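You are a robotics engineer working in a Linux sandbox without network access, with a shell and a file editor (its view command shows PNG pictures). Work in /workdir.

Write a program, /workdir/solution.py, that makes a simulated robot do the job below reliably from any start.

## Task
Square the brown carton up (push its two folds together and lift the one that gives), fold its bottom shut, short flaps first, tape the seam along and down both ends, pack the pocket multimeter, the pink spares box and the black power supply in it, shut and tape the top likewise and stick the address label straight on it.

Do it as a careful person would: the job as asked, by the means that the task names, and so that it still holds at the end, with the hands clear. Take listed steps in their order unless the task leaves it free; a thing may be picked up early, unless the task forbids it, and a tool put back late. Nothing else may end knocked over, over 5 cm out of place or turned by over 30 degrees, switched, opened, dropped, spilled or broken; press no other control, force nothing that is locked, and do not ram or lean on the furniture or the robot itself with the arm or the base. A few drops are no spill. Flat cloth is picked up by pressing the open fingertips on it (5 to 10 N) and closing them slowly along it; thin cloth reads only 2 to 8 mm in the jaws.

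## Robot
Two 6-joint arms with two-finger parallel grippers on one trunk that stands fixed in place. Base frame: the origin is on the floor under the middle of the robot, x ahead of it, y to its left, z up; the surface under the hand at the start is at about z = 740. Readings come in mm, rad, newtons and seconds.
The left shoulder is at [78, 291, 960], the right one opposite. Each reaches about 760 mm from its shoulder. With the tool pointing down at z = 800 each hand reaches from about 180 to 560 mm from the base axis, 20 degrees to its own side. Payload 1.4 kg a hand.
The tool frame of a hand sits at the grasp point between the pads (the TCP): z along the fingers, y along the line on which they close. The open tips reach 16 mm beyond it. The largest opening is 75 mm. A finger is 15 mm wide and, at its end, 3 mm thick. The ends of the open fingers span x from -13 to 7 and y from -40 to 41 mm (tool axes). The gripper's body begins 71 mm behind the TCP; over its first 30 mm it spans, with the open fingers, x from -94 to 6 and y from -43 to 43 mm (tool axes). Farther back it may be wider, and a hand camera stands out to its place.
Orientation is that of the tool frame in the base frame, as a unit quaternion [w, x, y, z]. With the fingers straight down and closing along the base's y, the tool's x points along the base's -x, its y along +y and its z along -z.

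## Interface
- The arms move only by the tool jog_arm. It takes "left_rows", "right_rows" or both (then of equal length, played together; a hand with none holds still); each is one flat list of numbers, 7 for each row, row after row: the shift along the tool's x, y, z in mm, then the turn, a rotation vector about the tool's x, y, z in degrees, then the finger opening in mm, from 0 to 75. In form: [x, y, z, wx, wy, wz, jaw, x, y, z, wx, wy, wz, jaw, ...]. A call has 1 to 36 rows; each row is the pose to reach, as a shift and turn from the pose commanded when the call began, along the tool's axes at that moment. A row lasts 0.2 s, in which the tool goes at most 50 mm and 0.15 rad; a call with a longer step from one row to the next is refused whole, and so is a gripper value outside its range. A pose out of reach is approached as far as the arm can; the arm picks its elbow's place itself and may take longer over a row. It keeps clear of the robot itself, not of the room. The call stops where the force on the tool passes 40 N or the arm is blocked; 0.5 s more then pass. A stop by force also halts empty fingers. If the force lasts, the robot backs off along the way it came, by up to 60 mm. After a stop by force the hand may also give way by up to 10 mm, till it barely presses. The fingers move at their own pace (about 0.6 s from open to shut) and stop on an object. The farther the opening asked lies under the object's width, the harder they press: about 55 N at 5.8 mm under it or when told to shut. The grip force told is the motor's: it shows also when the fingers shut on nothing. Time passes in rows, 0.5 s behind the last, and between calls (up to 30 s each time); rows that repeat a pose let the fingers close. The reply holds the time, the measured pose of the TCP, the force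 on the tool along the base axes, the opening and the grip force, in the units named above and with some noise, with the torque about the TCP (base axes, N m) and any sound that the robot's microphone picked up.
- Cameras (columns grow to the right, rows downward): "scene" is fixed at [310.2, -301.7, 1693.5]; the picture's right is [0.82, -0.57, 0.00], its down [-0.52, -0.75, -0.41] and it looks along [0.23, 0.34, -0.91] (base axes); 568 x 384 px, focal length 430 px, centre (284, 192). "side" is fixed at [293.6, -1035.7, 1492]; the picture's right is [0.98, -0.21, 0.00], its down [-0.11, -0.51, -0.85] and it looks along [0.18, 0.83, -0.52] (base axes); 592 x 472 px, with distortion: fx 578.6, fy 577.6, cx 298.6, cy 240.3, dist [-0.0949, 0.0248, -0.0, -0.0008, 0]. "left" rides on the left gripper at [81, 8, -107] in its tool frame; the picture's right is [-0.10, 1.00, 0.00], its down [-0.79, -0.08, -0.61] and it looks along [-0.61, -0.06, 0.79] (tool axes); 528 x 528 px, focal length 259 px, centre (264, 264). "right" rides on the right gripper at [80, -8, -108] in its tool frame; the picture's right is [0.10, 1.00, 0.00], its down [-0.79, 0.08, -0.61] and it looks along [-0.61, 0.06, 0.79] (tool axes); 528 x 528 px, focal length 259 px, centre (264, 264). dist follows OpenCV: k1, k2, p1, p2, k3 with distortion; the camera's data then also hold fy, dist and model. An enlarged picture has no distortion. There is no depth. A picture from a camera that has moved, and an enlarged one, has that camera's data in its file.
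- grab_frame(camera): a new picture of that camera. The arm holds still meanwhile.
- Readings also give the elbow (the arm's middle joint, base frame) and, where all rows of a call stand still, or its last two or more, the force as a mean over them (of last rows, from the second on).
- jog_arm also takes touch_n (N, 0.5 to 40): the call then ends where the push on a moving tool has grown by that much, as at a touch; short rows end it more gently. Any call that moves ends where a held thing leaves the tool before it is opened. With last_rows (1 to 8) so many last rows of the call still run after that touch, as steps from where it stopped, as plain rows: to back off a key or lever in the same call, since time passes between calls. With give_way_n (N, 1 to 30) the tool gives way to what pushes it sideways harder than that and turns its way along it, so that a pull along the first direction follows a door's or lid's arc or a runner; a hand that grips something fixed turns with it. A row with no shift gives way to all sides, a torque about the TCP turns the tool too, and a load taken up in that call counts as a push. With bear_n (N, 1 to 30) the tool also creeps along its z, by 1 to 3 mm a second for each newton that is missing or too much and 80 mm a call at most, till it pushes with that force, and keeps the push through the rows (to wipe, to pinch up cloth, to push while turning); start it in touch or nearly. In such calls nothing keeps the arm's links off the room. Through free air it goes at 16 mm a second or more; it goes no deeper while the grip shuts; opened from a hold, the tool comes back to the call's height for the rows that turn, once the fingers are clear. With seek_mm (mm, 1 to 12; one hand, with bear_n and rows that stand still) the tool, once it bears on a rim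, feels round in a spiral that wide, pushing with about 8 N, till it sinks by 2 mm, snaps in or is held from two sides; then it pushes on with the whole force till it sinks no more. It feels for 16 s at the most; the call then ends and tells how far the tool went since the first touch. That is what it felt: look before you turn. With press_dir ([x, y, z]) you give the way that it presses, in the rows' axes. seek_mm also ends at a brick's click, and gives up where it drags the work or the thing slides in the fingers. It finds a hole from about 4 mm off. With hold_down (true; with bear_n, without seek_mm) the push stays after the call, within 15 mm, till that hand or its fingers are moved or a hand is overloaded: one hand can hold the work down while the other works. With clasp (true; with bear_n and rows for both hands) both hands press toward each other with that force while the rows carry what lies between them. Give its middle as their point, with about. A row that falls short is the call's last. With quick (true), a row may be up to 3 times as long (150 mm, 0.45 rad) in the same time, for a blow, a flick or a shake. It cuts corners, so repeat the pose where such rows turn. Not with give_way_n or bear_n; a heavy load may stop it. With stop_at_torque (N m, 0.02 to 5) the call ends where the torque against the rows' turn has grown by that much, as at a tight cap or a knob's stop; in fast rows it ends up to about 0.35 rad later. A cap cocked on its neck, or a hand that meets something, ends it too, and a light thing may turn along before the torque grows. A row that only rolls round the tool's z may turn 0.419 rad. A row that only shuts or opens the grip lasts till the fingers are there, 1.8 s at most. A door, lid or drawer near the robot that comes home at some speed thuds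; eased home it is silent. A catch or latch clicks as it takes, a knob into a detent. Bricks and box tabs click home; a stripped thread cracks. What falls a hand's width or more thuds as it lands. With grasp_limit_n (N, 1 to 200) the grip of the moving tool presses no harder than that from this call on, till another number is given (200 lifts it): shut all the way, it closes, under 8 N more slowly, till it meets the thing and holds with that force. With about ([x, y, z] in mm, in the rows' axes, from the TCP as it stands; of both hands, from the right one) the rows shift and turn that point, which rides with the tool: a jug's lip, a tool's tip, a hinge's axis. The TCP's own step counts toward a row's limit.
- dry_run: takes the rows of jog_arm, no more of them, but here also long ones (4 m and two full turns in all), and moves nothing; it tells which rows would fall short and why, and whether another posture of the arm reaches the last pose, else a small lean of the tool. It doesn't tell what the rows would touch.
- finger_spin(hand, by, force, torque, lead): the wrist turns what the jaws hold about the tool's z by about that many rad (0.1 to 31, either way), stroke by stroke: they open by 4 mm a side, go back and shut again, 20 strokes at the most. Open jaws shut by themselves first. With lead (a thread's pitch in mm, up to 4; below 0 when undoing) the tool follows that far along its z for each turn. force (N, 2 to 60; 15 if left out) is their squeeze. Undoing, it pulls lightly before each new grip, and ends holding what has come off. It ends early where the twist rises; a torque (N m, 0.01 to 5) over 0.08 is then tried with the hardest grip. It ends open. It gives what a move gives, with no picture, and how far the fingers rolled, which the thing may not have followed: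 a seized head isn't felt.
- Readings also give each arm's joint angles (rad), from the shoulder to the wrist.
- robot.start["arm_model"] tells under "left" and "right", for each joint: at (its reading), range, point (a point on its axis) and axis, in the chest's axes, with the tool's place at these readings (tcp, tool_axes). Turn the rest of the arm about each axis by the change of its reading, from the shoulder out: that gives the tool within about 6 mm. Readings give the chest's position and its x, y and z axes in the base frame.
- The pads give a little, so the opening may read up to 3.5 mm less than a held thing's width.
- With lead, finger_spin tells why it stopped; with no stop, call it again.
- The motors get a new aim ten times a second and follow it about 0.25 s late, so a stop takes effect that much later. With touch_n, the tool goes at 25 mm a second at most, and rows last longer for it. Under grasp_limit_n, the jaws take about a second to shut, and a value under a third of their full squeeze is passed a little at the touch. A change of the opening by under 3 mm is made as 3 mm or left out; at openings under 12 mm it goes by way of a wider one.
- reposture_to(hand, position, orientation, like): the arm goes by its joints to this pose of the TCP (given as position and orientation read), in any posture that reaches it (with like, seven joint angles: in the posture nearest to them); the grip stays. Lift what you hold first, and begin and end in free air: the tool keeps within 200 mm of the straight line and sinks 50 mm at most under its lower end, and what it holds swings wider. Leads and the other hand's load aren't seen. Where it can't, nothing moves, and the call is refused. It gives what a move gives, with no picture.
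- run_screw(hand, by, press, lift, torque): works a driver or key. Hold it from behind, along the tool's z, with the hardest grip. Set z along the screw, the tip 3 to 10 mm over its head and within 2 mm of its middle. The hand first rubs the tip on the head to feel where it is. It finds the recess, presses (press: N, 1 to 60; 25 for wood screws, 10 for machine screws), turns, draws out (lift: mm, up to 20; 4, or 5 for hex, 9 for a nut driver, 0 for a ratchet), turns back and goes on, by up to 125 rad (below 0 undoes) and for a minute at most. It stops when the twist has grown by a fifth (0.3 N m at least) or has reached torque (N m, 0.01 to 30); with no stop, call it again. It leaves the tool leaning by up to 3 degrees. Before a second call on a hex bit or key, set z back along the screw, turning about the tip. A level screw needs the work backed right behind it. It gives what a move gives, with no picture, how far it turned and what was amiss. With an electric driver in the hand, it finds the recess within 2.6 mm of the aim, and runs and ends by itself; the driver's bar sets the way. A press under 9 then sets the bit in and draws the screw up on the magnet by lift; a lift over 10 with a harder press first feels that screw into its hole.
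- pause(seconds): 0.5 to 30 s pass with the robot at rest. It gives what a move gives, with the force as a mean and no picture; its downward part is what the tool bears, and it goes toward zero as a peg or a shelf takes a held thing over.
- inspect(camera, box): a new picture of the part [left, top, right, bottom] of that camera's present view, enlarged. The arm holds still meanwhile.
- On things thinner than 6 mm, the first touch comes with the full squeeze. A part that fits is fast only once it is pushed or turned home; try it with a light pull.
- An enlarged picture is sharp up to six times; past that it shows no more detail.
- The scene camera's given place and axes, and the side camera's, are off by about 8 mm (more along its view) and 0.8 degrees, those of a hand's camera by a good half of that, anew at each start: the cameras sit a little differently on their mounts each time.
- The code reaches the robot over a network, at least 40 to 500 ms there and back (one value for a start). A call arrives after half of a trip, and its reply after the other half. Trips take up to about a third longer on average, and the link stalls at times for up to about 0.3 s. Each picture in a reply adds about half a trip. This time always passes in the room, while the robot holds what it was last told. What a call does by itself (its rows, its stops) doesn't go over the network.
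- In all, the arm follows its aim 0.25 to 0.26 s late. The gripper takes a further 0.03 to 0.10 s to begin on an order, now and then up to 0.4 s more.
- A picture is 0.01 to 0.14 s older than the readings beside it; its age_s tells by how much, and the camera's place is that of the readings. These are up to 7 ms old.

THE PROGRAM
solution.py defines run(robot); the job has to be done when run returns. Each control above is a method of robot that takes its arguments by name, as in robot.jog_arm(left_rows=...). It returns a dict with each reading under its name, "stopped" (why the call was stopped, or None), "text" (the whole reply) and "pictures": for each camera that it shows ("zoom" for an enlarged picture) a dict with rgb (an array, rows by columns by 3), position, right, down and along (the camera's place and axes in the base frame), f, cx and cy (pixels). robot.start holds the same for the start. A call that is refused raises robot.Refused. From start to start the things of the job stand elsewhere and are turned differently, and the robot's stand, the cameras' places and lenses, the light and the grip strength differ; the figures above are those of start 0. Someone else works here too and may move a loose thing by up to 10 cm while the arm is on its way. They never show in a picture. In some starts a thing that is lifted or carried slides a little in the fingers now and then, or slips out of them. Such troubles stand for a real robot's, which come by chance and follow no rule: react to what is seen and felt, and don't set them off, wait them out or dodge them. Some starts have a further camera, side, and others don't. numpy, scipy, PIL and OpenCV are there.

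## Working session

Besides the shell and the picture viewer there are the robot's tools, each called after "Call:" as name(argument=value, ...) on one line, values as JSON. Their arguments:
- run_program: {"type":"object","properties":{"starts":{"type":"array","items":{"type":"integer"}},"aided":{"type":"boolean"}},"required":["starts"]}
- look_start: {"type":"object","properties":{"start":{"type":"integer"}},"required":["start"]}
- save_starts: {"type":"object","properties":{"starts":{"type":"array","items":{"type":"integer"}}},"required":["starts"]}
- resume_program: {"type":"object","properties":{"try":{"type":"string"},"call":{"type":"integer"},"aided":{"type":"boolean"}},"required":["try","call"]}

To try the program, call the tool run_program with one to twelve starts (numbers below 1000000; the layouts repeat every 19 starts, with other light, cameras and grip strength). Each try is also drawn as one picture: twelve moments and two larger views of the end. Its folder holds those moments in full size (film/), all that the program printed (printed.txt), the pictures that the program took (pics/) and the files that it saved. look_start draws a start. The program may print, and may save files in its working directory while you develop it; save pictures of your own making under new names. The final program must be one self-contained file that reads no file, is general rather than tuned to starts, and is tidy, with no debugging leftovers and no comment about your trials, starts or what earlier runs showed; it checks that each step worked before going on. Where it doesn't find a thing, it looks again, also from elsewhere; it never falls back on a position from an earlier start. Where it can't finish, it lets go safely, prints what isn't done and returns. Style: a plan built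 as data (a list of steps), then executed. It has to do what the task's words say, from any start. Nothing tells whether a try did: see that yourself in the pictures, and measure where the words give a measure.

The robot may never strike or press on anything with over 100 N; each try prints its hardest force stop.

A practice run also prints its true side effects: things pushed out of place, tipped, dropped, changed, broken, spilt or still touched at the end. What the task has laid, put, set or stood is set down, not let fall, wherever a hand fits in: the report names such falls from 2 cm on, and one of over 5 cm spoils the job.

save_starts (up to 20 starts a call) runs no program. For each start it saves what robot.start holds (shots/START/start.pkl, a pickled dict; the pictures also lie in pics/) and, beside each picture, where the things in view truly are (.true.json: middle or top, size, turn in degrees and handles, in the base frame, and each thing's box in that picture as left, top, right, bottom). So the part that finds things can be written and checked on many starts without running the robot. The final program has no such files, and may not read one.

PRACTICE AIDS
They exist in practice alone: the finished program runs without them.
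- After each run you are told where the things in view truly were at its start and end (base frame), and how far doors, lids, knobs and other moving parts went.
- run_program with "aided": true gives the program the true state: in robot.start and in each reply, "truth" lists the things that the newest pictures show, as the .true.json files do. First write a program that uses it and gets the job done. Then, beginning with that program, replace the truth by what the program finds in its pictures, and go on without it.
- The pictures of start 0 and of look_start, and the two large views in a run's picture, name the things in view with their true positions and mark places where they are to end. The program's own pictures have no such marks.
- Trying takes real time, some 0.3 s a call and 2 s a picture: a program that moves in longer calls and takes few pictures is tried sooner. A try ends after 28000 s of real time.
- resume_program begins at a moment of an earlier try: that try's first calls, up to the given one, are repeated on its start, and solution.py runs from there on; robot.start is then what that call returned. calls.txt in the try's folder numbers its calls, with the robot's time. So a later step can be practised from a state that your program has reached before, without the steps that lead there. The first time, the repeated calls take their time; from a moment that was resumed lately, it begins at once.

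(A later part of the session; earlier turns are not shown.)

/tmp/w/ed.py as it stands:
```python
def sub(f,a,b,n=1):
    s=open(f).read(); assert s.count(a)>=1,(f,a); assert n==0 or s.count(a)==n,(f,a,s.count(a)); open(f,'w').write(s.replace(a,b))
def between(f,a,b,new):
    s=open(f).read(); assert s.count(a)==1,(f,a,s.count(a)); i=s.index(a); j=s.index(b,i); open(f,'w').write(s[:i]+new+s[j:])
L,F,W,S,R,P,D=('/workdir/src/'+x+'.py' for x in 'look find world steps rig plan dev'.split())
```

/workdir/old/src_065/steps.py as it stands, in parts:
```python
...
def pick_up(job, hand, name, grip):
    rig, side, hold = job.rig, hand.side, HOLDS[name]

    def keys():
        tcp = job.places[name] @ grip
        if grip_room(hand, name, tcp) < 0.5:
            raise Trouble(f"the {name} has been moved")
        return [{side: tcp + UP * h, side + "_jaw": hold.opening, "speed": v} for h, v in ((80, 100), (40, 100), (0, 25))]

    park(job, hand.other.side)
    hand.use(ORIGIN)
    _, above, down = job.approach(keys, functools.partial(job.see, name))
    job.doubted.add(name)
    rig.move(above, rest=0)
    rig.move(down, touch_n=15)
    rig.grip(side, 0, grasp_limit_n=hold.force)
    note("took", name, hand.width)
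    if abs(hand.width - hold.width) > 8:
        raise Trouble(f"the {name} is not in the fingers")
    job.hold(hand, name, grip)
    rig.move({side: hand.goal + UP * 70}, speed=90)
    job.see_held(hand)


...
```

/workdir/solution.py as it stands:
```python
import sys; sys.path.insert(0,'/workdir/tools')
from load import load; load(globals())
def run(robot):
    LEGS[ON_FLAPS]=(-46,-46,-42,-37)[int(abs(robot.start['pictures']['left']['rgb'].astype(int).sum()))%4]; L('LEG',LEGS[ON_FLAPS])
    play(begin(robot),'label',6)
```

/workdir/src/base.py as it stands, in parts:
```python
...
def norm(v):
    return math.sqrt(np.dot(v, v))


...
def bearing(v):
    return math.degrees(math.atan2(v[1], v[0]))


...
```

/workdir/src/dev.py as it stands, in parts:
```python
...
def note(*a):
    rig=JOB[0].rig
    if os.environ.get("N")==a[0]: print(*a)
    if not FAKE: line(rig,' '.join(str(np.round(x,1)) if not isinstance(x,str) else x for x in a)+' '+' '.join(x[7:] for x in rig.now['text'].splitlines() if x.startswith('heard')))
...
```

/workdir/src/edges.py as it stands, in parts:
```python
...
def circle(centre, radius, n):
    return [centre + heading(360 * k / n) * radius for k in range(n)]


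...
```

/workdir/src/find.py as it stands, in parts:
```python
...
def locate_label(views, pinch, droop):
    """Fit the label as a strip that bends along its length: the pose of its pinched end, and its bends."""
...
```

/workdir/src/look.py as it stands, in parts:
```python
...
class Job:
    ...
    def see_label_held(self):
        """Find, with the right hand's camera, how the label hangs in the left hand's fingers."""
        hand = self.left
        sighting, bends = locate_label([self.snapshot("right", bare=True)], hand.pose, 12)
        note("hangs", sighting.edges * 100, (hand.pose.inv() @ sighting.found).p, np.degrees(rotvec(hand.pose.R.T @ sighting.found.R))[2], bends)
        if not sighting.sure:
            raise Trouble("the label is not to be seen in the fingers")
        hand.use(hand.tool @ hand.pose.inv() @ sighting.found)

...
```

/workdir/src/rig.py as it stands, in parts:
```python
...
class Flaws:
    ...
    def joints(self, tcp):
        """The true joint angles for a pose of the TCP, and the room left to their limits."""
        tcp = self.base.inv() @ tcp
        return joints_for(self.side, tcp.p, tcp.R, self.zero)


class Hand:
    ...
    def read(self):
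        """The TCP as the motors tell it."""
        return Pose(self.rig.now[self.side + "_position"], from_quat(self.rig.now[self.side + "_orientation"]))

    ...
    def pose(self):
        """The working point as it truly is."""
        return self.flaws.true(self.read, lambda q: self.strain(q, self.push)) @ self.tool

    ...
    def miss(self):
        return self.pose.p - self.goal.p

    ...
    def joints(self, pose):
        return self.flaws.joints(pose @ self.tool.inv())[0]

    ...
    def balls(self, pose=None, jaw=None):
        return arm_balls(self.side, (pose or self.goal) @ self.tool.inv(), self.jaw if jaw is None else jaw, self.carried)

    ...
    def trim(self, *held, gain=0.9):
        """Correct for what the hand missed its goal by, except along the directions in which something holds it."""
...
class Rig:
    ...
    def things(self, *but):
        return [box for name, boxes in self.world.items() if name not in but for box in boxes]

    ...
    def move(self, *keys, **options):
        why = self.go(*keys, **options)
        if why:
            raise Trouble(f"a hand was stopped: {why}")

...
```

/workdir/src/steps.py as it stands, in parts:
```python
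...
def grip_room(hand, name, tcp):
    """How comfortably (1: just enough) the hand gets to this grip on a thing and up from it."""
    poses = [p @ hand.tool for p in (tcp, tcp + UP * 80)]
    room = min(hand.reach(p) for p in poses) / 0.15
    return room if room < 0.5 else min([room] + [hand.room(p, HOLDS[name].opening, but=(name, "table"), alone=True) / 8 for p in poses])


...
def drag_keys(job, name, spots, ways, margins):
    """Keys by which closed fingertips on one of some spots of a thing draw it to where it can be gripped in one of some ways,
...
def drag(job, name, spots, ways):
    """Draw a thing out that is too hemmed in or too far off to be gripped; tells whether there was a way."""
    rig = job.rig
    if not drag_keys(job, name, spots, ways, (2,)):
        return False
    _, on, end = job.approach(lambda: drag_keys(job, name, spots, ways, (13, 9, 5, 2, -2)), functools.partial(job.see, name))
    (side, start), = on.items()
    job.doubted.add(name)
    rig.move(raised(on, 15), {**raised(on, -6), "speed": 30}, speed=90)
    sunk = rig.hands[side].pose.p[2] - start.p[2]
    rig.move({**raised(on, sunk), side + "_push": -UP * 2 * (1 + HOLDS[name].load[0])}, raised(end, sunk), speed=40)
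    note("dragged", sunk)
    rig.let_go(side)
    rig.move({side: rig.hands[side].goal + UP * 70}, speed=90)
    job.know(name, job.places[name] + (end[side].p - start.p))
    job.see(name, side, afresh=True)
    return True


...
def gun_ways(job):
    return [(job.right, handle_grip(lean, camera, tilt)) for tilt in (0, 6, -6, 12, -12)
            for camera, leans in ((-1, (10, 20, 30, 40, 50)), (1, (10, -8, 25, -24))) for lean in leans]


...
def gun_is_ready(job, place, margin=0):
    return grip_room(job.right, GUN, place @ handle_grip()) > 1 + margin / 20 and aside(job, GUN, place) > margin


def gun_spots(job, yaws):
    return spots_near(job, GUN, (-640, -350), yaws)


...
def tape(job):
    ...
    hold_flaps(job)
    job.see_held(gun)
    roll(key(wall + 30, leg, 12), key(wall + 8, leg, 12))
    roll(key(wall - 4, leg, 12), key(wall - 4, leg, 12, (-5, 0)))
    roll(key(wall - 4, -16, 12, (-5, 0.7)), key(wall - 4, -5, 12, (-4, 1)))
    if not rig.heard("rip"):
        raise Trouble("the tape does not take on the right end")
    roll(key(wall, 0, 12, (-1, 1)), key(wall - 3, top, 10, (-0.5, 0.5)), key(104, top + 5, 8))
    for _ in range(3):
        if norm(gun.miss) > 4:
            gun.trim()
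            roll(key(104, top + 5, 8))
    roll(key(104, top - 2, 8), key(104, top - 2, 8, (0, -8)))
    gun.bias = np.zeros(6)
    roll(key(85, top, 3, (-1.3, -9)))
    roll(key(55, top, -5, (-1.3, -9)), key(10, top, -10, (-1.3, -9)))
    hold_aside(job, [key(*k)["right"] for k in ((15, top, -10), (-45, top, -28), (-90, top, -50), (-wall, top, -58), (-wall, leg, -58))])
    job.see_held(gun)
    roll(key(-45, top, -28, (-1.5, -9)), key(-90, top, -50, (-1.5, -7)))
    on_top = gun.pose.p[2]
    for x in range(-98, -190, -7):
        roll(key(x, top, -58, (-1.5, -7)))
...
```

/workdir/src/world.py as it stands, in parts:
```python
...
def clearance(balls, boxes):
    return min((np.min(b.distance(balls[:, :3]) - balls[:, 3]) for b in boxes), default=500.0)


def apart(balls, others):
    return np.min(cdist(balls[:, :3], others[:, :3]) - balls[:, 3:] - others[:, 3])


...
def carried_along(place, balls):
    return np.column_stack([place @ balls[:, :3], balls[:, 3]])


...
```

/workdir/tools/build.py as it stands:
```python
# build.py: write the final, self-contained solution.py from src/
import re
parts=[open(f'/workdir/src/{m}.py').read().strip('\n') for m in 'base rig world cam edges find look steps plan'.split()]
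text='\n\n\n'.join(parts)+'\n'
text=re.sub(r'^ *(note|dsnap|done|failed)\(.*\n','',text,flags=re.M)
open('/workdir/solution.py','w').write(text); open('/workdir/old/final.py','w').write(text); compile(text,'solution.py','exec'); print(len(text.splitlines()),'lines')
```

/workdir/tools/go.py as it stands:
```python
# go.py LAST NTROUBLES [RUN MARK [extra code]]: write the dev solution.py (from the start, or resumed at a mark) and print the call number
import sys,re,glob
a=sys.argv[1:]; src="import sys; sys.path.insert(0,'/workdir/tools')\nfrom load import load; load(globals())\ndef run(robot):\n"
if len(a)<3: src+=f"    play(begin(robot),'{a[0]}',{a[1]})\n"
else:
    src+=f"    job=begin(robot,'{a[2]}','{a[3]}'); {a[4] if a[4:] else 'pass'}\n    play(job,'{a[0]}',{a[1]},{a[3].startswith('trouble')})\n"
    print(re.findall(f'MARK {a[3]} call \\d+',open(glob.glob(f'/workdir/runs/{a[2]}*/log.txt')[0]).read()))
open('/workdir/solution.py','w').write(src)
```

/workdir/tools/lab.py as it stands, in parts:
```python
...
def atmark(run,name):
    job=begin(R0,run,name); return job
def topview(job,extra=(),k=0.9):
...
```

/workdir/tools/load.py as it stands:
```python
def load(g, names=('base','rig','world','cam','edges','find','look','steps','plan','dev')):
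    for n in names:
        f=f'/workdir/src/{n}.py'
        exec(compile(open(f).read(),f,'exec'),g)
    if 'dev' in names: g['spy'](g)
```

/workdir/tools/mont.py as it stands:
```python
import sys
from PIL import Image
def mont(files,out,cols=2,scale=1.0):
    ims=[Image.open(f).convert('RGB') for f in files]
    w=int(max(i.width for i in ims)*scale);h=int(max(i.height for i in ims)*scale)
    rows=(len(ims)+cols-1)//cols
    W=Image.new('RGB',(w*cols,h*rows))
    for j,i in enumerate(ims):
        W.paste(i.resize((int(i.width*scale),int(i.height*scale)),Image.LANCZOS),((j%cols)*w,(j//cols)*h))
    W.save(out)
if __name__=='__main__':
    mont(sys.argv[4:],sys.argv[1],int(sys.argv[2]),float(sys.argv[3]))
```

```bash
cd /workdir; python3 tools/go.py up 4 071_start28 trouble1; grep -B22 -A14 'TROUBLE long2' runs/071_start27/log.txt | cut -c1-200
```

```text
['MARK trouble1 call 198']
in  lm0,-1,-1 F1,0,0 rm-2,0,0 F0,0,0 kB=90 kt=1 fB=90 ft=-1 lB=90 lw=88 rB=90 C 492 -119 790 -60 90
down 44.8  lm0,-1,-1 F0,0,0 rm-2,0,1 F0,0,0 kB=90 kt=1 fB=90 ft=-1 lB=90 lw=88 rB=90 C 492 -119 790 -60 90
out  lm0,-1,-1 F0,0,0 rm-1,0,0 F0,0,-2 kB=90 kt=1 fB=90 ft=-1 lB=90 lw=88 rB=90 C 492 -119 790 -60 90
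   see box p109 e0.44 d0.2  moved [1.4 0.7] err [ 0.3 -0.2] 0.2 skew -2/2 [ 0  0  2 -1] kB=90 kt=1 fB=90 ft=-1 lB=90 lw=88 rB=90 1s
   see supply p110 e0.67 c0.94 d0.6  moved [3.6 2.8] err [ 0.8 -0.5] 1.0
inside [57.2 27.5] 2.8  lm0,-1,-1 F0,0,0 rm-1,0,0 F1,0,0 kB=90 kt=1 fB=90 ft=-1 lB=90 lw=88 rB=90 C 492 -119 790 -60 90
MARK ps call 371 t=958
   see box p111 e0.55 d0.2  moved [1.5 0. ] err [-1.2 -0.5] 0.2 skew -2/2 [-3 -2  1 -1] kB=90 kt=1 fB=90 ft=-1 lB=90 lw=88 rB=90 1s
fold  lm0,0,0 F-3,5,0 rm1,0,0 F0,-3,-1 kB=90 kt=1 fB=90 ft=-1 lB=90 lt=26 lw=88 rB=90 rt=26 C 492 -120 790 -60 90
fold  lm-1,1,0 F-3,3,3 rm1,-2,-1 F0,-3,2 kB=90 kt=1 fB=90 ft=-1 lB=90 lt=59 lw=88 rB=90 rt=59 C 492 -120 790 -60 90
fold  lm0,2,-2 F0,0,4 rm2,-3,-1 F1,0,3 kB=90 fB=90 ft=-1 lB=90 lt=104 lw=88 rB=90 rt=100 C 492 -120 790 -60 90
fold  lm-1,0,-1 F-1,0,3 rm2,-1,0 F-2,2,2 kB=90 fB=90 ft=-1 lB=90 lt=140 lw=88 rB=90 rt=137 C 492 -120 790 -60 90
   see box p113 e0.43 d0.1  moved [1.1 0.6] err [-0.7 -1.5] -0.4 skew -2/2 [88 83  0 -1] kB=90 fB=90 ft=-1 lB=90 lt=84 lw=88 rB=90 rt=83 2s
MARK short2 call 387 t=1008
   see box p115 e0.63 d0.1  moved [1.4 0. ] err [-1.4 -0.3] -0.4 skew -3/2 [86 83  0 -1] kB=90 fB=90 ft=-1 lB=90 lt=84 lw=88 rB=90 rt=83 2s
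held 2.9  lm0,-1,1 F-1,0,0 rm-1,1,1 F0,0,2 kB=90 fB=90 ft=-1 lB=90 lt=94 lw=88 rB=90 rt=90 C 493 -120 790 -60 90
tucked  lm-1,-1,-1 F1,-1,4 rm0,2,1 F0,0,2 kB=90 fB=90 ft=65 lB=90 lt=94 lw=87 rB=90 rt=89 C 492 -117 790 -59 90
   see box p117 e0.46 d0.1  moved [1.3 1. ] err [-0.6 -0.4] -0.4 skew -3/3 [90 85  0 37] kB=90 fB=90 ft=36 lB=90 lt=88 lw=87 rB=90 rt=83 1s
MARK tuck2 call 401 t=1057
   see box p119 e0.58 d0.1  moved [1.5 0.3] err [ 0.3 -1.6] -0.6 skew -3/3 [90 85  0 39] kB=90 fB=90 ft=36 lB=90 lt=88 lw=87 rB=90 rt=83 1s
fold  lm9,3,4 F9,6,10 rm-4,-2,-1 F-5,-1,-1 kB=90 kt=2 fB=90 ft=45 lB=90 lt=89 lw=87 rB=90 rt=84 C 492 -119 790 -59 90
fold  lm28,1,5 F8,4,15 rm-3,-2,-1 F-5,-1,-2 kB=90 kt=4 fB=90 ft=60 lB=90 lt=89 lw=87 rB=90 rt=86 C 491 -119 790 -59 90
TROUBLE long2 the long flaps are caught @fold_long_flaps:507>fold:459
   at lm28,1,5 F8,4,15 rm-3,-2,-1 F-5,-1,-2 kB=90 kt=4 fB=90 ft=60 lB=90 lt=89 lw=87 rB=90 rt=86 C 491 -119 790 -59 90
MARK trouble1 call 410 t=1074
   see box p122 e0.57 d0.1  moved [2.8 1. ] err [-0.7 -1.6] -0.6 skew -3/2 [91 86  3 36] kB=90 kt=1 fB=90 ft=36 lB=90 lt=88 lw=88 rB=90 rt=86 1s
   see box p124 e0.50 d0.1  moved [2.1 0. ] err [0.4 0.2] -0.7 skew -3/2 [91 86  1 39] kB=90 kt=1 fB=90 ft=36 lB=90 lt=88 lw=88 rB=90 rt=86 1s
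fold  lm2,2,-2 F-1,5,6 rm-3,-1,0 F-5,0,-1 kB=90 kt=4 fB=90 ft=59 lB=90 lt=89 lw=88 rB=90 rt=86 C 491 -119 790 -58 90
fold  lm-2,5,-4 F2,4,15 rm-2,-1,0 F-3,0,-1 kB=90 kt=4 fB=90 ft=90 lB=90 lt=90 lw=88 rB=90 rt=90 C 491 -119 790 -58 90
fold  lm-5,3,-5 F4,6,12 rm-2,-1,0 F-10,-2,4 kB=90 kt=39 fB=90 ft=90 lB=90 lt=90 lw=88 rB=90 rt=90 C 491 -119 790 -58 90
fold  lm-3,3,-4 F-1,2,13 rm-1,-2,-4 F-1,0,7 kB=90 kt=90 fB=90 ft=90 lB=90 lt=90 lw=88 rB=90 rt=90 C 491 -119 790 -58 90
   see box p126 e0.50 d0.1  moved [1.  0.3] err [-0.8 -0.7] -1.0 skew -3/2 [92 89 53 53] kB=90 kt=53 fB=90 ft=53 lB=90 lt=89 lw=88 rB=90 rt=89 1s
MARK long2 call 437 t=1148
   see gun p128 e0.77 c0.59 d0.1  moved [1.4 0.1] err [-1.7 -3.2] -0.0
took tape gun 21.8  lm1,-2,1 F1,0,0 rm0,0,1 F0,0,1 kB=90 kt=53 fB=90 ft=53 lB=90 lt=89 lw=88 rB=90 rt=89 C 491 -119 790 -58 90
held 89.5 [ 1.3 -0.3  0.4] 0.6  lm1,-2,1 F1,0,0 rm-1,1,-1 F3,-4,-5 kB=90 kt=53 fB=90 ft=53 lB=90 lt=89 lw=88 rB=90 rt=89 C 491 -119 790 -58 90
   see box p130 e0.41 d0.3  moved [4.6 0.2] err [-5.4 -0.4] -1.1 skew -4/2 [89 88 52 53] kB=90 kt=53 fB=90 ft=53 lB=90 lt=89 lw=88 rB=90 rt=89 1s
```

Call:
resume_program(try="071_start28", call=198, aided=true)

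```text
start 28: the program ran to its end; ended at 1022 s after 125 calls; force stops 0; side effects: none; picture: runs/072_start28/film.png
truly, at the start (base frame, mm): pocket multimeter middle [390.0, 99.0, 754.0], turned 103.0 degrees; brown carton inside top [307.0, -241.0, 818.0], turned -84.0 degrees; pink spares box middle [222.0, -18.0, 754.0], turned 26.0 degrees; black power supply middle [363.0, -24.0, 755.0], turned 116.0 degrees; address label middle [498.0, 63.0, 815.0], turned -88.0 degrees; brown carton left bottom flap middle [263.0, -210.0, 748.0], turned to 0.0 degrees (shut 90.0, open 0.0); brown carton front bottom flap middle [263.0, -245.0, 742.0], turned to 0.0 degrees (shut 90.0, open 0.0); brown carton left wall middle [346.0, -202.0, 748.0], turned to 2.0 degrees (shut 90.0, open 0.0); brown carton left top flap middle [428.0, -194.0, 748.0], turned to 0.0 degrees (shut 90.0, open 0.0); brown carton back bottom flap middle [278.0, -394.0, 751.0], turned to 0.0 degrees (shut 90.0, open 0.0); brown carton back wall middle [364.0, -386.0, 751.0], turned to 178.0 degrees (shut 90.0, open 0.0); brown carton front top flap middle [435.0, -228.0, 742.0], turned to 0.0 degrees (shut 90.0, open 0.0); brown carton right bottom flap middle [285.0, -429.0, 744.0], turned to -0.0 degrees (shut 90.0, open 0.0); brown carton right wall middle [367.0, -421.0, 744.0], turned to 2.0 degrees (shut 90.0, open 0.0); brown carton back top flap middle [450.0, -377.0, 751.0], turned to 0.0 degrees (shut 90.0, open 0.0); brown carton right top flap middle [449.0, -413.0, 744.0], turned to -0.0 degrees (shut 90.0, open 0.0)
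truly, at the end (base frame, mm): brown carton middle [353.0, -221.0, 864.0], turned -51.0 degrees; pocket multimeter middle [390.0, 99.0, 754.0], turned 103.0 degrees; brown carton inside top [413.0, -173.0, 906.0], turned -51.0 degrees; pink spares box middle [362.0, 233.0, 754.0], turned 30.0 degrees; black power supply middle [260.0, 159.0, 755.0], turned 150.0 degrees; address label middle [498.0, 63.0, 815.0], turned -88.0 degrees; blue tape gun middle [557.0, -545.0, 769.0], turned 103.0 degrees; brown carton left bottom flap middle [368.0, -119.0, 906.0], turned to 92.7 degrees (shut 90.0, open 0.0); brown carton right wall middle [485.0, -263.0, 864.0], turned to 87.4 degrees (shut 90.0, open 0.0); brown carton left wall middle [346.0, -88.0, 864.0], turned to 87.4 degrees (shut 90.0, open 0.0); brown carton back bottom flap middle [453.0, -150.0, 935.0], turned to 53.3 degrees (shut 90.0, open 0.0); brown carton right top flap middle [485.0, -263.0, 782.0], turned to -0.0 degrees (shut 90.0, open 0.0); brown carton right bottom flap middle [462.0, -232.0, 909.0], turned to 89.0 degrees (shut 90.0, open 0.0); brown carton front bottom flap middle [377.0, -202.0, 935.0], turned to 53.2 degrees (shut 90.0, open 0.0); carton leaflet middle [708.0, -296.0, 873.0], turned -90.0 degrees; brown carton back wall middle [477.0, -130.0, 864.0], turned to 92.6 degrees (shut 90.0, open 0.0)
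truly, parts that move: brown carton left bottom flap turns from 90 (shut) to 0 (open) degrees: 0 at the start, 0 to 152.6 on the way, 92.7 at the end; brown carton front bottom flap turns from 90 (shut) to 0 (open) degrees: 0 at the start, -12.6 to 90.4 on the way, 53.2 at the end; brown carton left wall turns from 90 (shut) to 0 (open) degrees: 2 at the start, 2 to 135 on the way, 87.4 at the end; brown carton left top flap turns from 90 (shut) to 0 (open) degrees: 0 at the start, 0 to 0 on the way, 0 at the end; brown carton back bottom flap turns from 90 (shut) to 0 (open) degrees: 0 at the start, -3.7 to 90.4 on the way, 53.3 at the end; brown carton back wall turns from 90 (shut) to 0 (open) degrees: 178 at the start, 45 to 178 on the way, 92.6 at the end; brown carton front top flap turns from 90 (shut) to 0 (open) degrees: 0 at the start, -0.5 to 1.7 on the way, -0.2 at the end; brown carton right bottom flap turns from 90 (shut) to 0 (open) degrees: -0 at the start, -0 to 140 on the way, 89 at the end
tape the bottom: the tape gun is out of reach
tape the bottom: the tape gun is out of reach
tape the bottom: the tape gun is out of reach
tape the bottom: the tape gun is out of reach
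```

```bash
cd /workdir; cat tools/l.sh; grep -v 'see box' runs/072_start28/log.txt | cut -c1-170 | head -40; cat > /tmp/w/t1.py <<'E'
exec(open('/workdir/tools/lab.py').read())
job=atmark('072_start28','trouble1')
g=job.places[GUN]; print(g.p,bearing(g.R[:,0]))
print(clearance(carried_along(g,GUN_BALLS),job.rig.things(GUN,'table')))
print([round(grip_room(h,GUN,g@grip),1) for h,grip in gun_ways(job)])
print(drag_keys(job,GUN,circle(UP*53,24,4),gun_ways(job),(2,)))
print(gun_is_ready(job,g), [ (s.p[:2].round(),round(bearing(s.R[:,0]))) for s in gun_spots(job,range(0,100,10)) if gun_is_ready(job,s,15)][:8])
Image.fromarray(topview(job,[g@HANDLE])).save('/workdir/v/a.png')
E
python3 /tmp/w/t1.py
```

```text
#!/bin/bash
# l.sh RUN [from-pattern] [to-pattern]: compact log
for d in /workdir/runs/$1*; do echo "== ${d##*/}"; sed -n "/${2:-.}/,/${3:-ZZZZ}/p" $d/log.txt | sed -E "s/ (${X:-lB|rB|fB|kB|lw})=[0-9-]+//g; s/ (kt|ft|lt|rt)=-?[0-3]\b//g; s/rip(, rip)+/rip+/; s/ +/ /g" | cut -c1-${W:-140}; grep -A14 Traceback $d/printed.txt | tail -5; done
   see gun p3 e0.06 c0.00 d1.1 UNSURE moved [12.1 17.4] err [74.9 54.1] -54.4
   see gun p3 e0.46 c0.90 d0.4  moved [93.4 72.1] err [ 2.7 -0.4] 0.3
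   see gun p5 e0.68 c0.64 d0.2  moved [1.9 0.3] err [0.9 0.2] 0.1
dragged -0.8  lm-3,-1,1 F1,0,1 rm11,-10,1 F4,-3,10 kB=53 kt=1 fB=53 lB=93 lw=87 rB=89 C 353 -221 864 -51 90
   see gun p6 e0.66 c0.76 d0.3  moved [19.   0.5] err [-1.1 -0.4] 0.6
   see gun p7 e0.71 c0.77 d0.2  moved [2.2 0.2] err [ 1.1 -0.5] 0.8
dragged -0.4  lm-3,-1,1 F0,0,0 rm15,-1,1 F5,-1,12 kB=53 kt=1 fB=53 lB=93 lw=87 rB=89 C 353 -221 864 -51 90
   see gun p8 e0.81 c0.68 d0.2  moved [17.9  0.3] err [-0.3  0. ] 0.5
TROUBLE tape the tape gun is out of reach @tape:583
   at lm-3,-1,1 F0,0,0 rm-1,-1,-1 F4,-3,0 kB=53 kt=1 fB=53 lB=93 lw=87 rB=89 C 353 -221 864 -51 90
MARK trouble1 call 233 t=718
   see gun p12 e0.71 c0.79 d0.2  moved [1.5 0.3] err [ 1.1 -0.4] 0.8
dragged -0.4  lm-2,2,2 F0,0,0 rm16,-3,1 F5,0,13 kB=53 kt=1 fB=53 lB=93 lw=87 rB=89 C 353 -221 864 -51 90
   see gun p13 e0.66 c0.83 d0.2  moved [18.1  0. ] err [-1.5  0.2] 0.8
   see gun p14 e0.71 c0.79 d0.2  moved [2.3 0. ] err [0.9 0. ] 0.8
dragged -0.4  lm-2,2,2 F0,0,0 rm15,-2,0 F4,0,14 kB=53 kt=1 fB=53 lB=93 lw=87 rB=89 C 353 -221 864 -51 90
   see gun p15 e0.67 c0.81 d0.3  moved [19.4  0.2] err [ 0.1 -1.2] 0.6
TROUBLE tape the tape gun is out of reach @tape:583
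   at lm-2,2,2 F0,0,0 rm0,1,-1 F3,-1,0 kB=53 kt=1 fB=53 lB=93 lw=87 rB=89 C 353 -221 864 -51 90
MARK trouble2 call 263 t=816
   see gun p19 e0.70 c0.77 d0.2  moved [1.2 0.1] err [ 0.6 -0.1] 0.7
dragged -0.4  lm-1,1,1 F-1,0,0 rm16,0,1 F5,0,12 kB=53 kt=1 fB=53 lB=93 lw=87 rB=89 C 353 -221 864 -51 90
   see gun p20 e0.63 c0.76 d0.2  moved [18.6  0.2] err [ 0.2 -0.6] 0.5
   see gun p21 e0.72 c0.79 d0.2  moved [1.  0.2] err [ 1.  -0.1] 0.7
dragged -0.7  lm-1,1,1 F0,0,0 rm15,-3,1 F4,0,13 kB=53 kt=1 fB=53 lB=93 lw=87 rB=89 C 353 -221 864 -51 90
   see gun p22 e0.69 c0.70 d0.2  moved [19.3  0.2] err [ 1.6 -1.5] 1.0
TROUBLE tape the tape gun is out of reach @tape:583
   at lm-1,1,1 F0,0,0 rm0,1,-1 F4,-1,0 kB=53 kt=1 fB=53 lB=93 lw=87 rB=89 C 353 -221 864 -51 90
MARK trouble3 call 293 t=914
   see gun p26 e0.70 c0.76 d0.2  moved [1.2 0.2] err [ 1.5 -0.3] 0.8
dragged -0.5  lm0,0,-1 F0,0,0 rm16,-1,1 F4,0,13 kB=53 kt=1 fB=53 lB=93 lw=87 rB=89 C 353 -221 864 -51 90
   see gun p27 e0.56 c0.78 d0.2  moved [18.8  0.3] err [ 2.  -1.2] 0.5
   see gun p28 e0.70 c0.74 d0.2  moved [2.4 0. ] err [0.4 0.5] 0.5
dragged 0.1  lm0,0,-1 F0,0,0 rm16,-1,1 F5,0,12 kB=53 kt=1 fB=53 lB=93 lw=87 rB=89 C 353 -221 864 -51 90
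   see gun p29 e0.57 c0.72 d0.2  moved [19.9  0.3] err [ 2.6 -1.8] 0.3
TROUBLE tape the tape gun is out of reach @tape:583
   at lm0,0,-1 F0,0,0 rm0,1,-2 F5,-1,1 kB=53 kt=1 fB=53 lB=93 lw=87 rB=89 C 353 -221 864 -51 90
MARK trouble4 call 323 t=1019
[ 539.4 -510.9  740. ] 103.673810368625
13.887530056481562
[-8.6, -11.8, -14.9, -18.0, -21.0, -14.9, -9.4, -19.2, -4.3, -10.6, -13.7, -16.6, -19.5, -22.2, -16.6, -11.4, -20.6, -6.5, -6.5, -9.9, -13.2, -16.5, -19.7, -13.1, -7.3, -17.8, -2.2, -12.6, -15.5, -18.4, -21.0, -23.5, -18.4, -13.4, -22.0, -8.6, -4.5, -8.0, -11.5, -15.1, -18.5, -11.4, -5.3, -16.4, -0.1]
[{'right': <__main__.Pose object at 0x7ff9f7bb3fb0>}, {'right': <__main__.Pose object at 0x7ff9f7b17650>}, {'right': <__main__.Pose object at 0x7ff9f7bb3d70>}]
False [(array([ 537., -515.]), 40), (array([ 537., -515.]), 30), (array([ 512., -515.]), 40), (array([ 512., -515.]), 30), (array([ 537., -540.]), 30), (array([ 512., -490.]), 40), (array([ 512., -540.]), 40), (array([ 562., -540.]), 30)]
```

View /workdir/v/a.png

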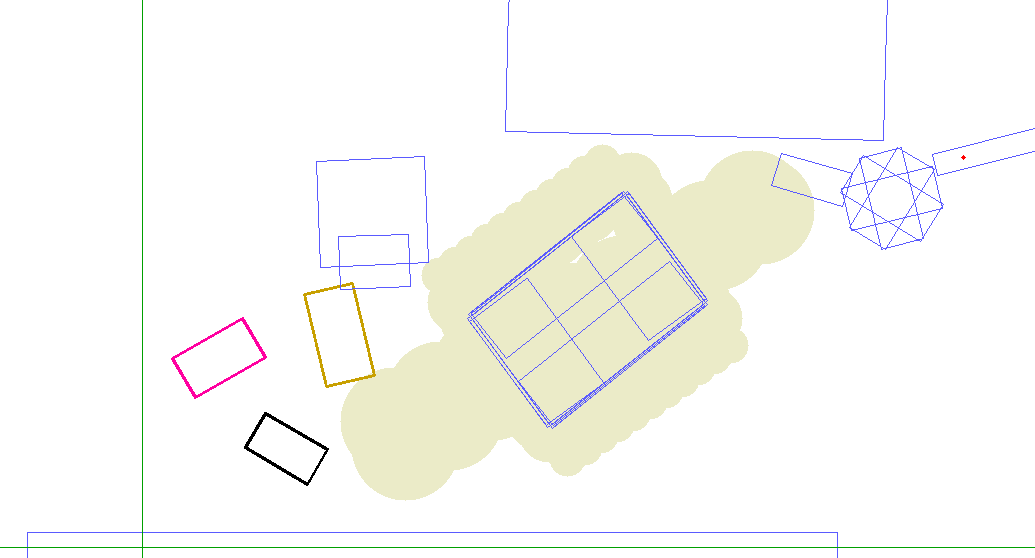

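```bash
cd /workdir; cat > /tmp/w/e1.py <<'E'
exec(open('/tmp/w/ed.py').read())
sub(S,'''    note("dragged", sunk)
''','''    for _ in range(3):
        if norm(hand.miss[:2]) > 4:
            hand.trim(UP)
            rig.move({side: hand.goal}, speed=40)
    note("dragged", sunk)
''')
sub(S,'''    (side, start), = on.items()
    job.doubted.add(name)''','''    (side, start), = on.items()
    hand = rig.hands[side]
    job.doubted.add(name)''')
sub(S,'sunk = rig.hands[side].pose.p[2] - start.p[2]','sunk = hand.pose.p[2] - start.p[2]')
sub(S,'rig.move({side: rig.hands[side].goal + UP * 70}, speed=90)','rig.move({side: hand.goal + UP * 70}, speed=90)')
E
python3 /tmp/w/e1.py; python3 tools/go.py up 2 071_start28 trouble1
```

```text
['MARK trouble1 call 198']
```

Call:
resume_program(try="071_start28", call=198, aided=true)

```text
start 28: the program ran to its end; ended at 937 s after 114 calls; force stops 0; side effects: none; picture: runs/073_start28/film.png
truly, at the start (base frame, mm): pocket multimeter middle [390.0, 99.0, 754.0], turned 103.0 degrees; brown carton inside top [307.0, -241.0, 818.0], turned -84.0 degrees; pink spares box middle [222.0, -18.0, 754.0], turned 26.0 degrees; black power supply middle [363.0, -24.0, 755.0], turned 116.0 degrees; address label middle [498.0, 63.0, 815.0], turned -88.0 degrees; brown carton left bottom flap middle [263.0, -210.0, 748.0], turned to 0.0 degrees (shut 90.0, open 0.0); brown carton front bottom flap middle [263.0, -245.0, 742.0], turned to 0.0 degrees (shut 90.0, open 0.0); brown carton left wall middle [346.0, -202.0, 748.0], turned to 2.0 degrees (shut 90.0, open 0.0); brown carton left top flap middle [428.0, -194.0, 748.0], turned to 0.0 degrees (shut 90.0, open 0.0); brown carton back bottom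 flap middle [278.0, -394.0, 751.0], turned to 0.0 degrees (shut 90.0, open 0.0); brown carton back wall middle [364.0, -386.0, 751.0], turned to 178.0 degrees (shut 90.0, open 0.0); brown carton front top flap middle [435.0, -228.0, 742.0], turned to 0.0 degrees (shut 90.0, open 0.0); brown carton right bottom flap middle [285.0, -429.0, 744.0], turned to -0.0 degrees (shut 90.0, open 0.0); brown carton right wall middle [367.0, -421.0, 744.0], turned to 2.0 degrees (shut 90.0, open 0.0); brown carton back top flap middle [450.0, -377.0, 751.0], turned to 0.0 degrees (shut 90.0, open 0.0); brown carton right top flap middle [449.0, -413.0, 744.0], turned to -0.0 degrees (shut 90.0, open 0.0)
truly, at the end (base frame, mm): brown carton middle [469.0, -145.0, 895.0], turned -55.0 degrees; pocket multimeter middle [390.0, 99.0, 754.0], turned 103.0 degrees; pink spares box middle [362.0, 233.0, 754.0], turned 30.0 degrees; black power supply middle [260.0, 159.0, 755.0], turned 150.0 degrees; address label middle [498.0, 63.0, 815.0], turned -88.0 degrees; brown carton front top flap middle [398.0, -194.0, 895.0], turned to 0.7 degrees (shut 90.0, open 0.0); brown carton left wall middle [407.0, -56.0, 818.0], turned to 87.5 degrees (shut 90.0, open 0.0); brown carton left top flap middle [339.0, -102.0, 818.0], turned to -1.5 degrees (shut 90.0, open 0.0); brown carton left bottom flap middle [464.0, -63.0, 820.0], turned to 91.3 degrees (shut 90.0, open 0.0); brown carton front bottom flap middle [508.0, -118.0, 857.0], turned to 90.3 degrees (shut 90.0, open 0.0); brown carton right top flap middle [466.0, -286.0, 819.0], turned to 1.4 degrees (shut 90.0, open 0.0); brown carton back bottom flap middle [512.0, -123.0, 780.0], turned to 90.3 degrees (shut 90.0, open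 0.0); brown carton right wall middle [534.0, -240.0, 818.0], turned to 87.5 degrees (shut 90.0, open 0.0); brown carton right bottom flap middle [549.0, -183.0, 817.0], turned to 90.0 degrees (shut 90.0, open 0.0); brown carton back wall middle [472.0, -151.0, 742.0], turned to 92.5 degrees (shut 90.0, open 0.0); brown carton back top flap middle [401.0, -200.0, 742.0], turned to 1.0 degrees (shut 90.0, open 0.0)
truly, parts that move: brown carton left bottom flap turns from 90 (shut) to 0 (open) degrees: 0 at the start, 0 to 92.7 on the way, 91.3 at the end; brown carton front bottom flap turns from 90 (shut) to 0 (open) degrees: 0 at the start, 0 to 90.4 on the way, 90.3 at the end; brown carton left wall turns from 90 (shut) to 0 (open) degrees: 2 at the start, 2 to 87.5 on the way, 87.5 at the end; brown carton left top flap turns from 90 (shut) to 0 (open) degrees: 0 at the start, -1.5 to 0 on the way, -1.5 at the end; brown carton back bottom flap turns from 90 (shut) to 0 (open) degrees: 0 at the start, 0 to 90.4 on the way, 90.3 at the end; brown carton back wall turns from 90 (shut) to 0 (open) degrees: 178 at the start, 92.5 to 178 on the way, 92.5 at the end; brown carton front top flap turns from 90 (shut) to 0 (open) degrees: 0 at the start, -0.2 to 0.7 on the way, 0.7 at the end; brown carton right bottom flap turns from 90 (shut) to 0 (open) degrees: -0 at the start, -0 to 90.7 on the way, 90 at the end
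```

```bash
cd /workdir; tools/l.sh 073 | grep -v 'see box' | grep -v '^tape\|^roll' | head -40
```

```text
== 073_start28
 see gun p3 e0.04 c0.00 d0.9 UNSURE moved [45.3 6.4] err [88.1 23.7] -78.2
 see gun p3 e0.45 c0.90 d0.4 moved [93.5 72.1] err [ 2.6 -0.4] 0.3
 see gun p5 e0.68 c0.65 d0.2 moved [1.7 0.2] err [1. 0.2] 0.1
dragged -0.5 lm-3,-1,1 F0,0,0 rm3,-1,-1 F1,-3,15 C 353 -221 864 -51 90
 see gun p6 e0.66 c0.75 d0.3 moved [9.2 1.6] err [-0.6 -0.2] 0.7
 see gun p7 e0.61 c0.53 d0.1 moved [0.5 0.7] err [-0.8 0.3] -0.0
took tape gun 21.8 lm3,0,1 F1,0,0 rm0,-2,6 F1,0,5 C 353 -221 864 -51 90
held 35.8 [-1.2 0.7 0.1] -0.1 lm3,0,1 F1,0,0 rm-1,1,0 F0,0,-5 C 353 -221 864 -51 90
held 52.0 [-1.5 0.4 0.1] 0.0 lm3,0,1 F1,0,0 rm2,-2,0 F-3,2,-5 C 353 -221 864 -51 90
 see gun p10 e0.57 c0.56 d0.1 moved [3.9 1.9] err [-1.3 -3.3] 0.7
 see gun p11 e0.74 c0.31 d0.2 moved [0.4 0.1] err [-1.4 -2.9] 0.8
took tape gun 21.8 lm3,0,1 F0,0,0 rm1,0,0 F0,-1,1 C 353 -221 864 -51 90
held 82.0 [ 0.3 -1.1 -0.2] -0.4 lm3,0,1 F0,0,0 rm0,-1,-2 F2,-2,-5 C 353 -221 864 -51 90
held 85.5 [ 1.1 -0.9 0.1] -0.3 lm-8,9,-8 F-2,3,22 rm0,0,-1 F1,-1,-4 C 352 -221 864 -52 90
aside [-82. 57. 175.5] 0.0 5.3 19.3 99.5 rip+ lm-8,8,-8 F-2,4,22 rm0,1,0 F2,-2,6 C 351 -221 864 -52 90
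held 81.7 [ 1.1 -0.7 -0. ] 0.3 lm-1,-3,2 F-1,1,19 rm0,1,0 F1,-1,7 C 351 -221 864 -52 90
held 64.7 [ 2. -1.1 -0.1] -5.1 lm0,-1,1 F1,0,0 rm1,-1,2 F-4,5,-4 C 357 -225 864 -50 90
 see gun p17 e0.75 c0.39 d0.1 moved [0.6 0.9] err [-2.8 -3.1] 0.7
orange [ 8.5 10.2 9.9 9.9 10. 10.2 10.3 10.3 10.2 10.6 10.3 nan nan 10.7 10.5] [10.3 11.1 9.7] [4.1 3.9 3.6] lm-1,1,0 F1,0,1 rm0,-1,-2 F1,-2
orange [ 9.2 10.3 10. 10.3 10.6 10.6 10.7 10.3 10.2 10.6 10.3 8.6 8.4 10.7 10.6] [10.3 11.1 9.7] [4.6 4.2 3.8] lm0,0,1 F0,0,1 rm0,0,-3 F1,-3
MARK tape call 297 t=884
MARK up call 312 t=935
```

```bash
cd /workdir; cat > /tmp/w/t1.py <<'E'
exec(open('/workdir/tools/lab.py').read())
for run in ('071_start27','065_start2'):
  for m in (('trouble1',) if run[2]=='1' else ('trouble2',)):
    job=atmark(run,m); h=job.left
    print(run,m,np.degrees(job.rig.now['left_joint angles']).round(),np.degrees(h.joints(h.goal)).round(),np.degrees(h.joints(h.pose)).round(),h.astray,h.miss, h.goal.gap(h.pose))
    b=h.balls(h.pose)
    for k,bs in job.rig.world.items(): print('  ',k,round(clearance(b,bs)),end='')
    print(' other',apart(b,job.right.balls(job.right.pose)))
    print(job.rig.now['text'][:600] if 'text' in job.rig.now else '')
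E
python3 /tmp/w/t1.py; f=$(ls runs/071_start27/s*trouble_scene.png); python3 tools/mont.py v/a.png 1 1.6 $f; grep -B3 'TROUBLE long2' runs/065_start2/log.txt | cut -c1-150
```

```text
071_start27 trouble1 [35. 51.  0. 75.  8. 62. -1.] [36. 51. 75. 11. 58. -1.] [35. 51. 74.  7. 61. -1.] False [28.2  1.   4.6] (28.62511377920323, 6.295412639887225)
   table 89   stand 145   address label 196   leaflet 252   tape gun 334   carton -2 other 107.65180137212386
clock: 1074.5
left_position: [496.4, -100.7, 847.9]
left_orientation: [0.297, 0.367, 0.819, -0.326]
left_force: [8.1, 4.5, 15.2]
left_wrist_torque: [-0.37, 0.44, 0.06]
left_grip_width: 61.4
left_finger_force: 0.0
left_joint angles: [0.611, 0.888, 0.0, 1.304, 0.145, 1.075, -0.019]
left_elbow: [244.1, 171.1, 1127.0]
right_position: [370.7, -225.0, 907.6]
right_orientation: [-0.202, 0.74, -0.577, -0.28]
right_force: [-5.1, -0.6, -2.1]
right_wrist_torque: [-0.08, 0.0, 0.03]
right_grip_width: 0.0
right_finger_force: 28.6
right_joint angles: [0.012, 0.342, 0.0, 1.766, 1.258, 0.895, -1.885]
right_elb
065_start2 trouble2 [36. 51.  0. 75.  5. 62. -2.] [36. 51. 75. 11. 58. -0.] [36. 51. 75.  7. 62. -1.] False [28.4  2.3  4.5] (28.863539621510547, 6.513714092179797)
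   table 89   stand 145   address label 119   leaflet 239   tape gun 383   carton -2 other 106.45339318037811
clock: 1207.2
left_position: [502.8, -110.4, 857.6]
left_orientation: [0.327, 0.377, 0.803, -0.326]
left_force: [6.7, 4.3, 15.4]
left_wrist_torque: [-0.36, 0.42, 0.11]
left_grip_width: 61.5
left_finger_force: 0.0
left_joint angles: [0.621, 0.883, 0.0, 1.306, 0.087, 1.087, -0.031]
left_elbow: [242.0, 170.1, 1127.9]
right_position: [383.6, -221.3, 909.2]
right_orientation: [-0.214, 0.75, -0.566, -0.266]
right_force: [-5.1, -0.4, -2.2]
right_wrist_torque: [-0.02, 0.03, 0.02]
right_grip_width: 0.0
right_finger_force: 8.0
right_joint angles: [0.021, 0.351, 0.0, 1.742, 1.23, 0.894, -1.892]
right_elb
   see box p132 e0.45 d0.5  moved [2.7 0.3] err [ 1.7 -0.9] -0.8 skew -2/3 [91 85  0 39] kB=90 fB=90 ft=36 lB=90 lt=88 lw=87 rB=90 rt=84 1s
fold  lm8,2,3 F3,5,9 rm-4,0,0 F-6,-1,-2 kB=90 kt=2 fB=90 ft=49 lB=90 lt=89 lw=87 rB=90 rt=85 C 504 -118 790 -59 90
fold  lm28,2,4 F7,4,15 rm-2,1,1 F-5,0,-2 kB=90 kt=3 fB=90 ft=61 lB=90 lt=89 lw=87 rB=90 rt=86 C 504 -118 790 -59 90
TROUBLE long2 the long flaps are caught @fold_long_flaps:446>fold:396
```

View /workdir/v/a.png

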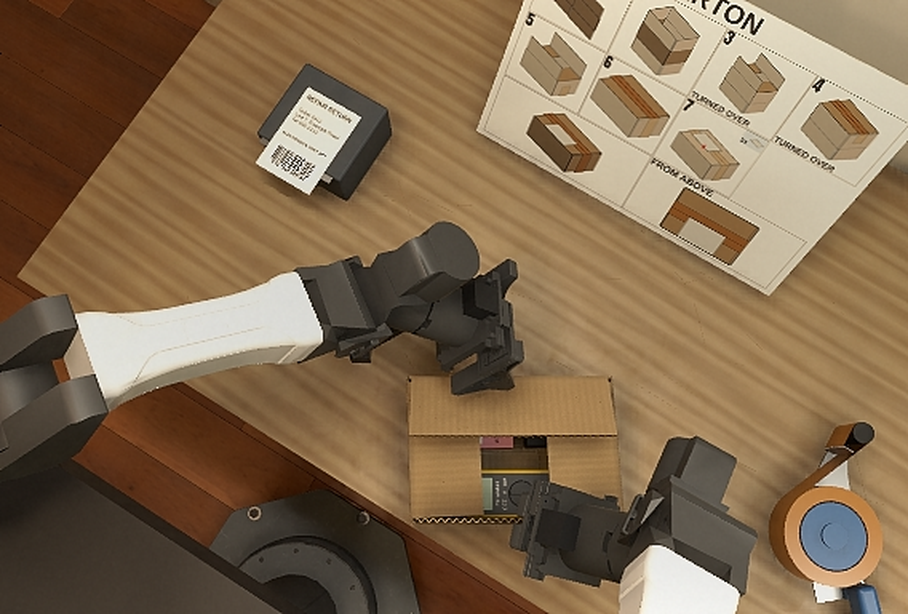

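```bash
cd /workdir; python3 tools/build.py; cat src/base.py | head -30; cat > tools/lint.py <<'E'
# lint.py: unused names in the built solution.py
import ast,collections,builtins
src=open('/workdir/old/final.py').read(); t=ast.parse(src)
loads=collections.Counter(n.id for n in ast.walk(t) if isinstance(n,ast.Name) and isinstance(n.ctx,ast.Load))
attrs=collections.Counter(n.attr for n in ast.walk(t) if isinstance(n,ast.Attribute) and isinstance(n.ctx,ast.Load))
top=set()
for n in t.body:
    names=[n.name] if isinstance(n,(ast.FunctionDef,ast.ClassDef)) else [a.asname or a.name for a in n.names] if isinstance(n,(ast.Import,ast.ImportFrom)) else [x.id for x in ast.walk(n) if isinstance(x,ast.Name) and isinstance(x.ctx,ast.Store)] if isinstance(n,ast.Assign) else []
    top|=set(names)
    for x in names:
        if not loads[x]: print('unused top',x)
    if isinstance(n,ast.ClassDef):
        for m in n.body:
            if isinstance(m,ast.FunctionDef) and not attrs[m.name] and not m.name.startswith('__'): print('unused method',n.name,m.name)
for f in ast.walk(t):
    if isinstance(f,ast.FunctionDef):
        st={x.id for x in ast.walk(f) if isinstance(x,ast.Name) and isinstance(x.ctx,ast.Store)}|{a.arg for a in f.args.args}; ld={x.id for x in ast.walk(f) if isinstance(x,ast.Name) and isinstance(x.ctx,ast.Load)}
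        for x in st-ld-{'_','self'}: print('unused local',f.name,x)
allst={x.id for x in ast.walk(t) if isinstance(x,ast.Name) and isinstance(x.ctx,ast.Store)}|{x.arg for x in ast.walk(t) if isinstance(x,ast.arg)}|{x.name for x in ast.walk(t) if isinstance(x,(ast.FunctionDef,ast.ExceptHandler))}|top
print('undefined',[x for x in loads if x not in allst and not hasattr(builtins,x)])
for a in {n.attr for n in ast.walk(t) if isinstance(n,ast.Attribute) and isinstance(n.ctx,ast.Store)}:
    if not attrs[a]: print('attr never read',a)
print('longest',max(map(len,src.splitlines())))
E
python3 tools/lint.py
```

```text
2260 lines
import collections
import contextlib
import copy
import functools
import itertools
import math
import re
import numpy as np
import cv2
from scipy.optimize import least_squares
from scipy.sparse import coo_matrix
from scipy.sparse.csgraph import connected_components
from scipy.spatial.distance import cdist
from scipy.spatial.transform import Rotation

TABLE = 740.0
UP = np.array([0.0, 0.0, 1.0])
SIDES = ("left", "right")


def vec(*a):
    return np.array(a, float)


def norm(v):
    return math.sqrt(np.dot(v, v))


def unit(v):
    return np.asarray(v, float) / norm(v)
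unused top run
unused local see_label_held bends
undefined []
longest 154
```

```bash
cd /workdir; cat > /tmp/w/e1.py <<'E'
exec(open('/tmp/w/ed.py').read())
sub(L,'sighting, bends = locate_label([self','sighting, _ = locate_label([self')
sub(L,'sighting.found.R))[2], bends)','sighting.found.R))[2])')
E
python3 /tmp/w/e1.py; python3 tools/build.py; python3 tools/lint.py; cp -r src old/src_074
```

```text
2260 lines
unused top run
undefined []
longest 154
```

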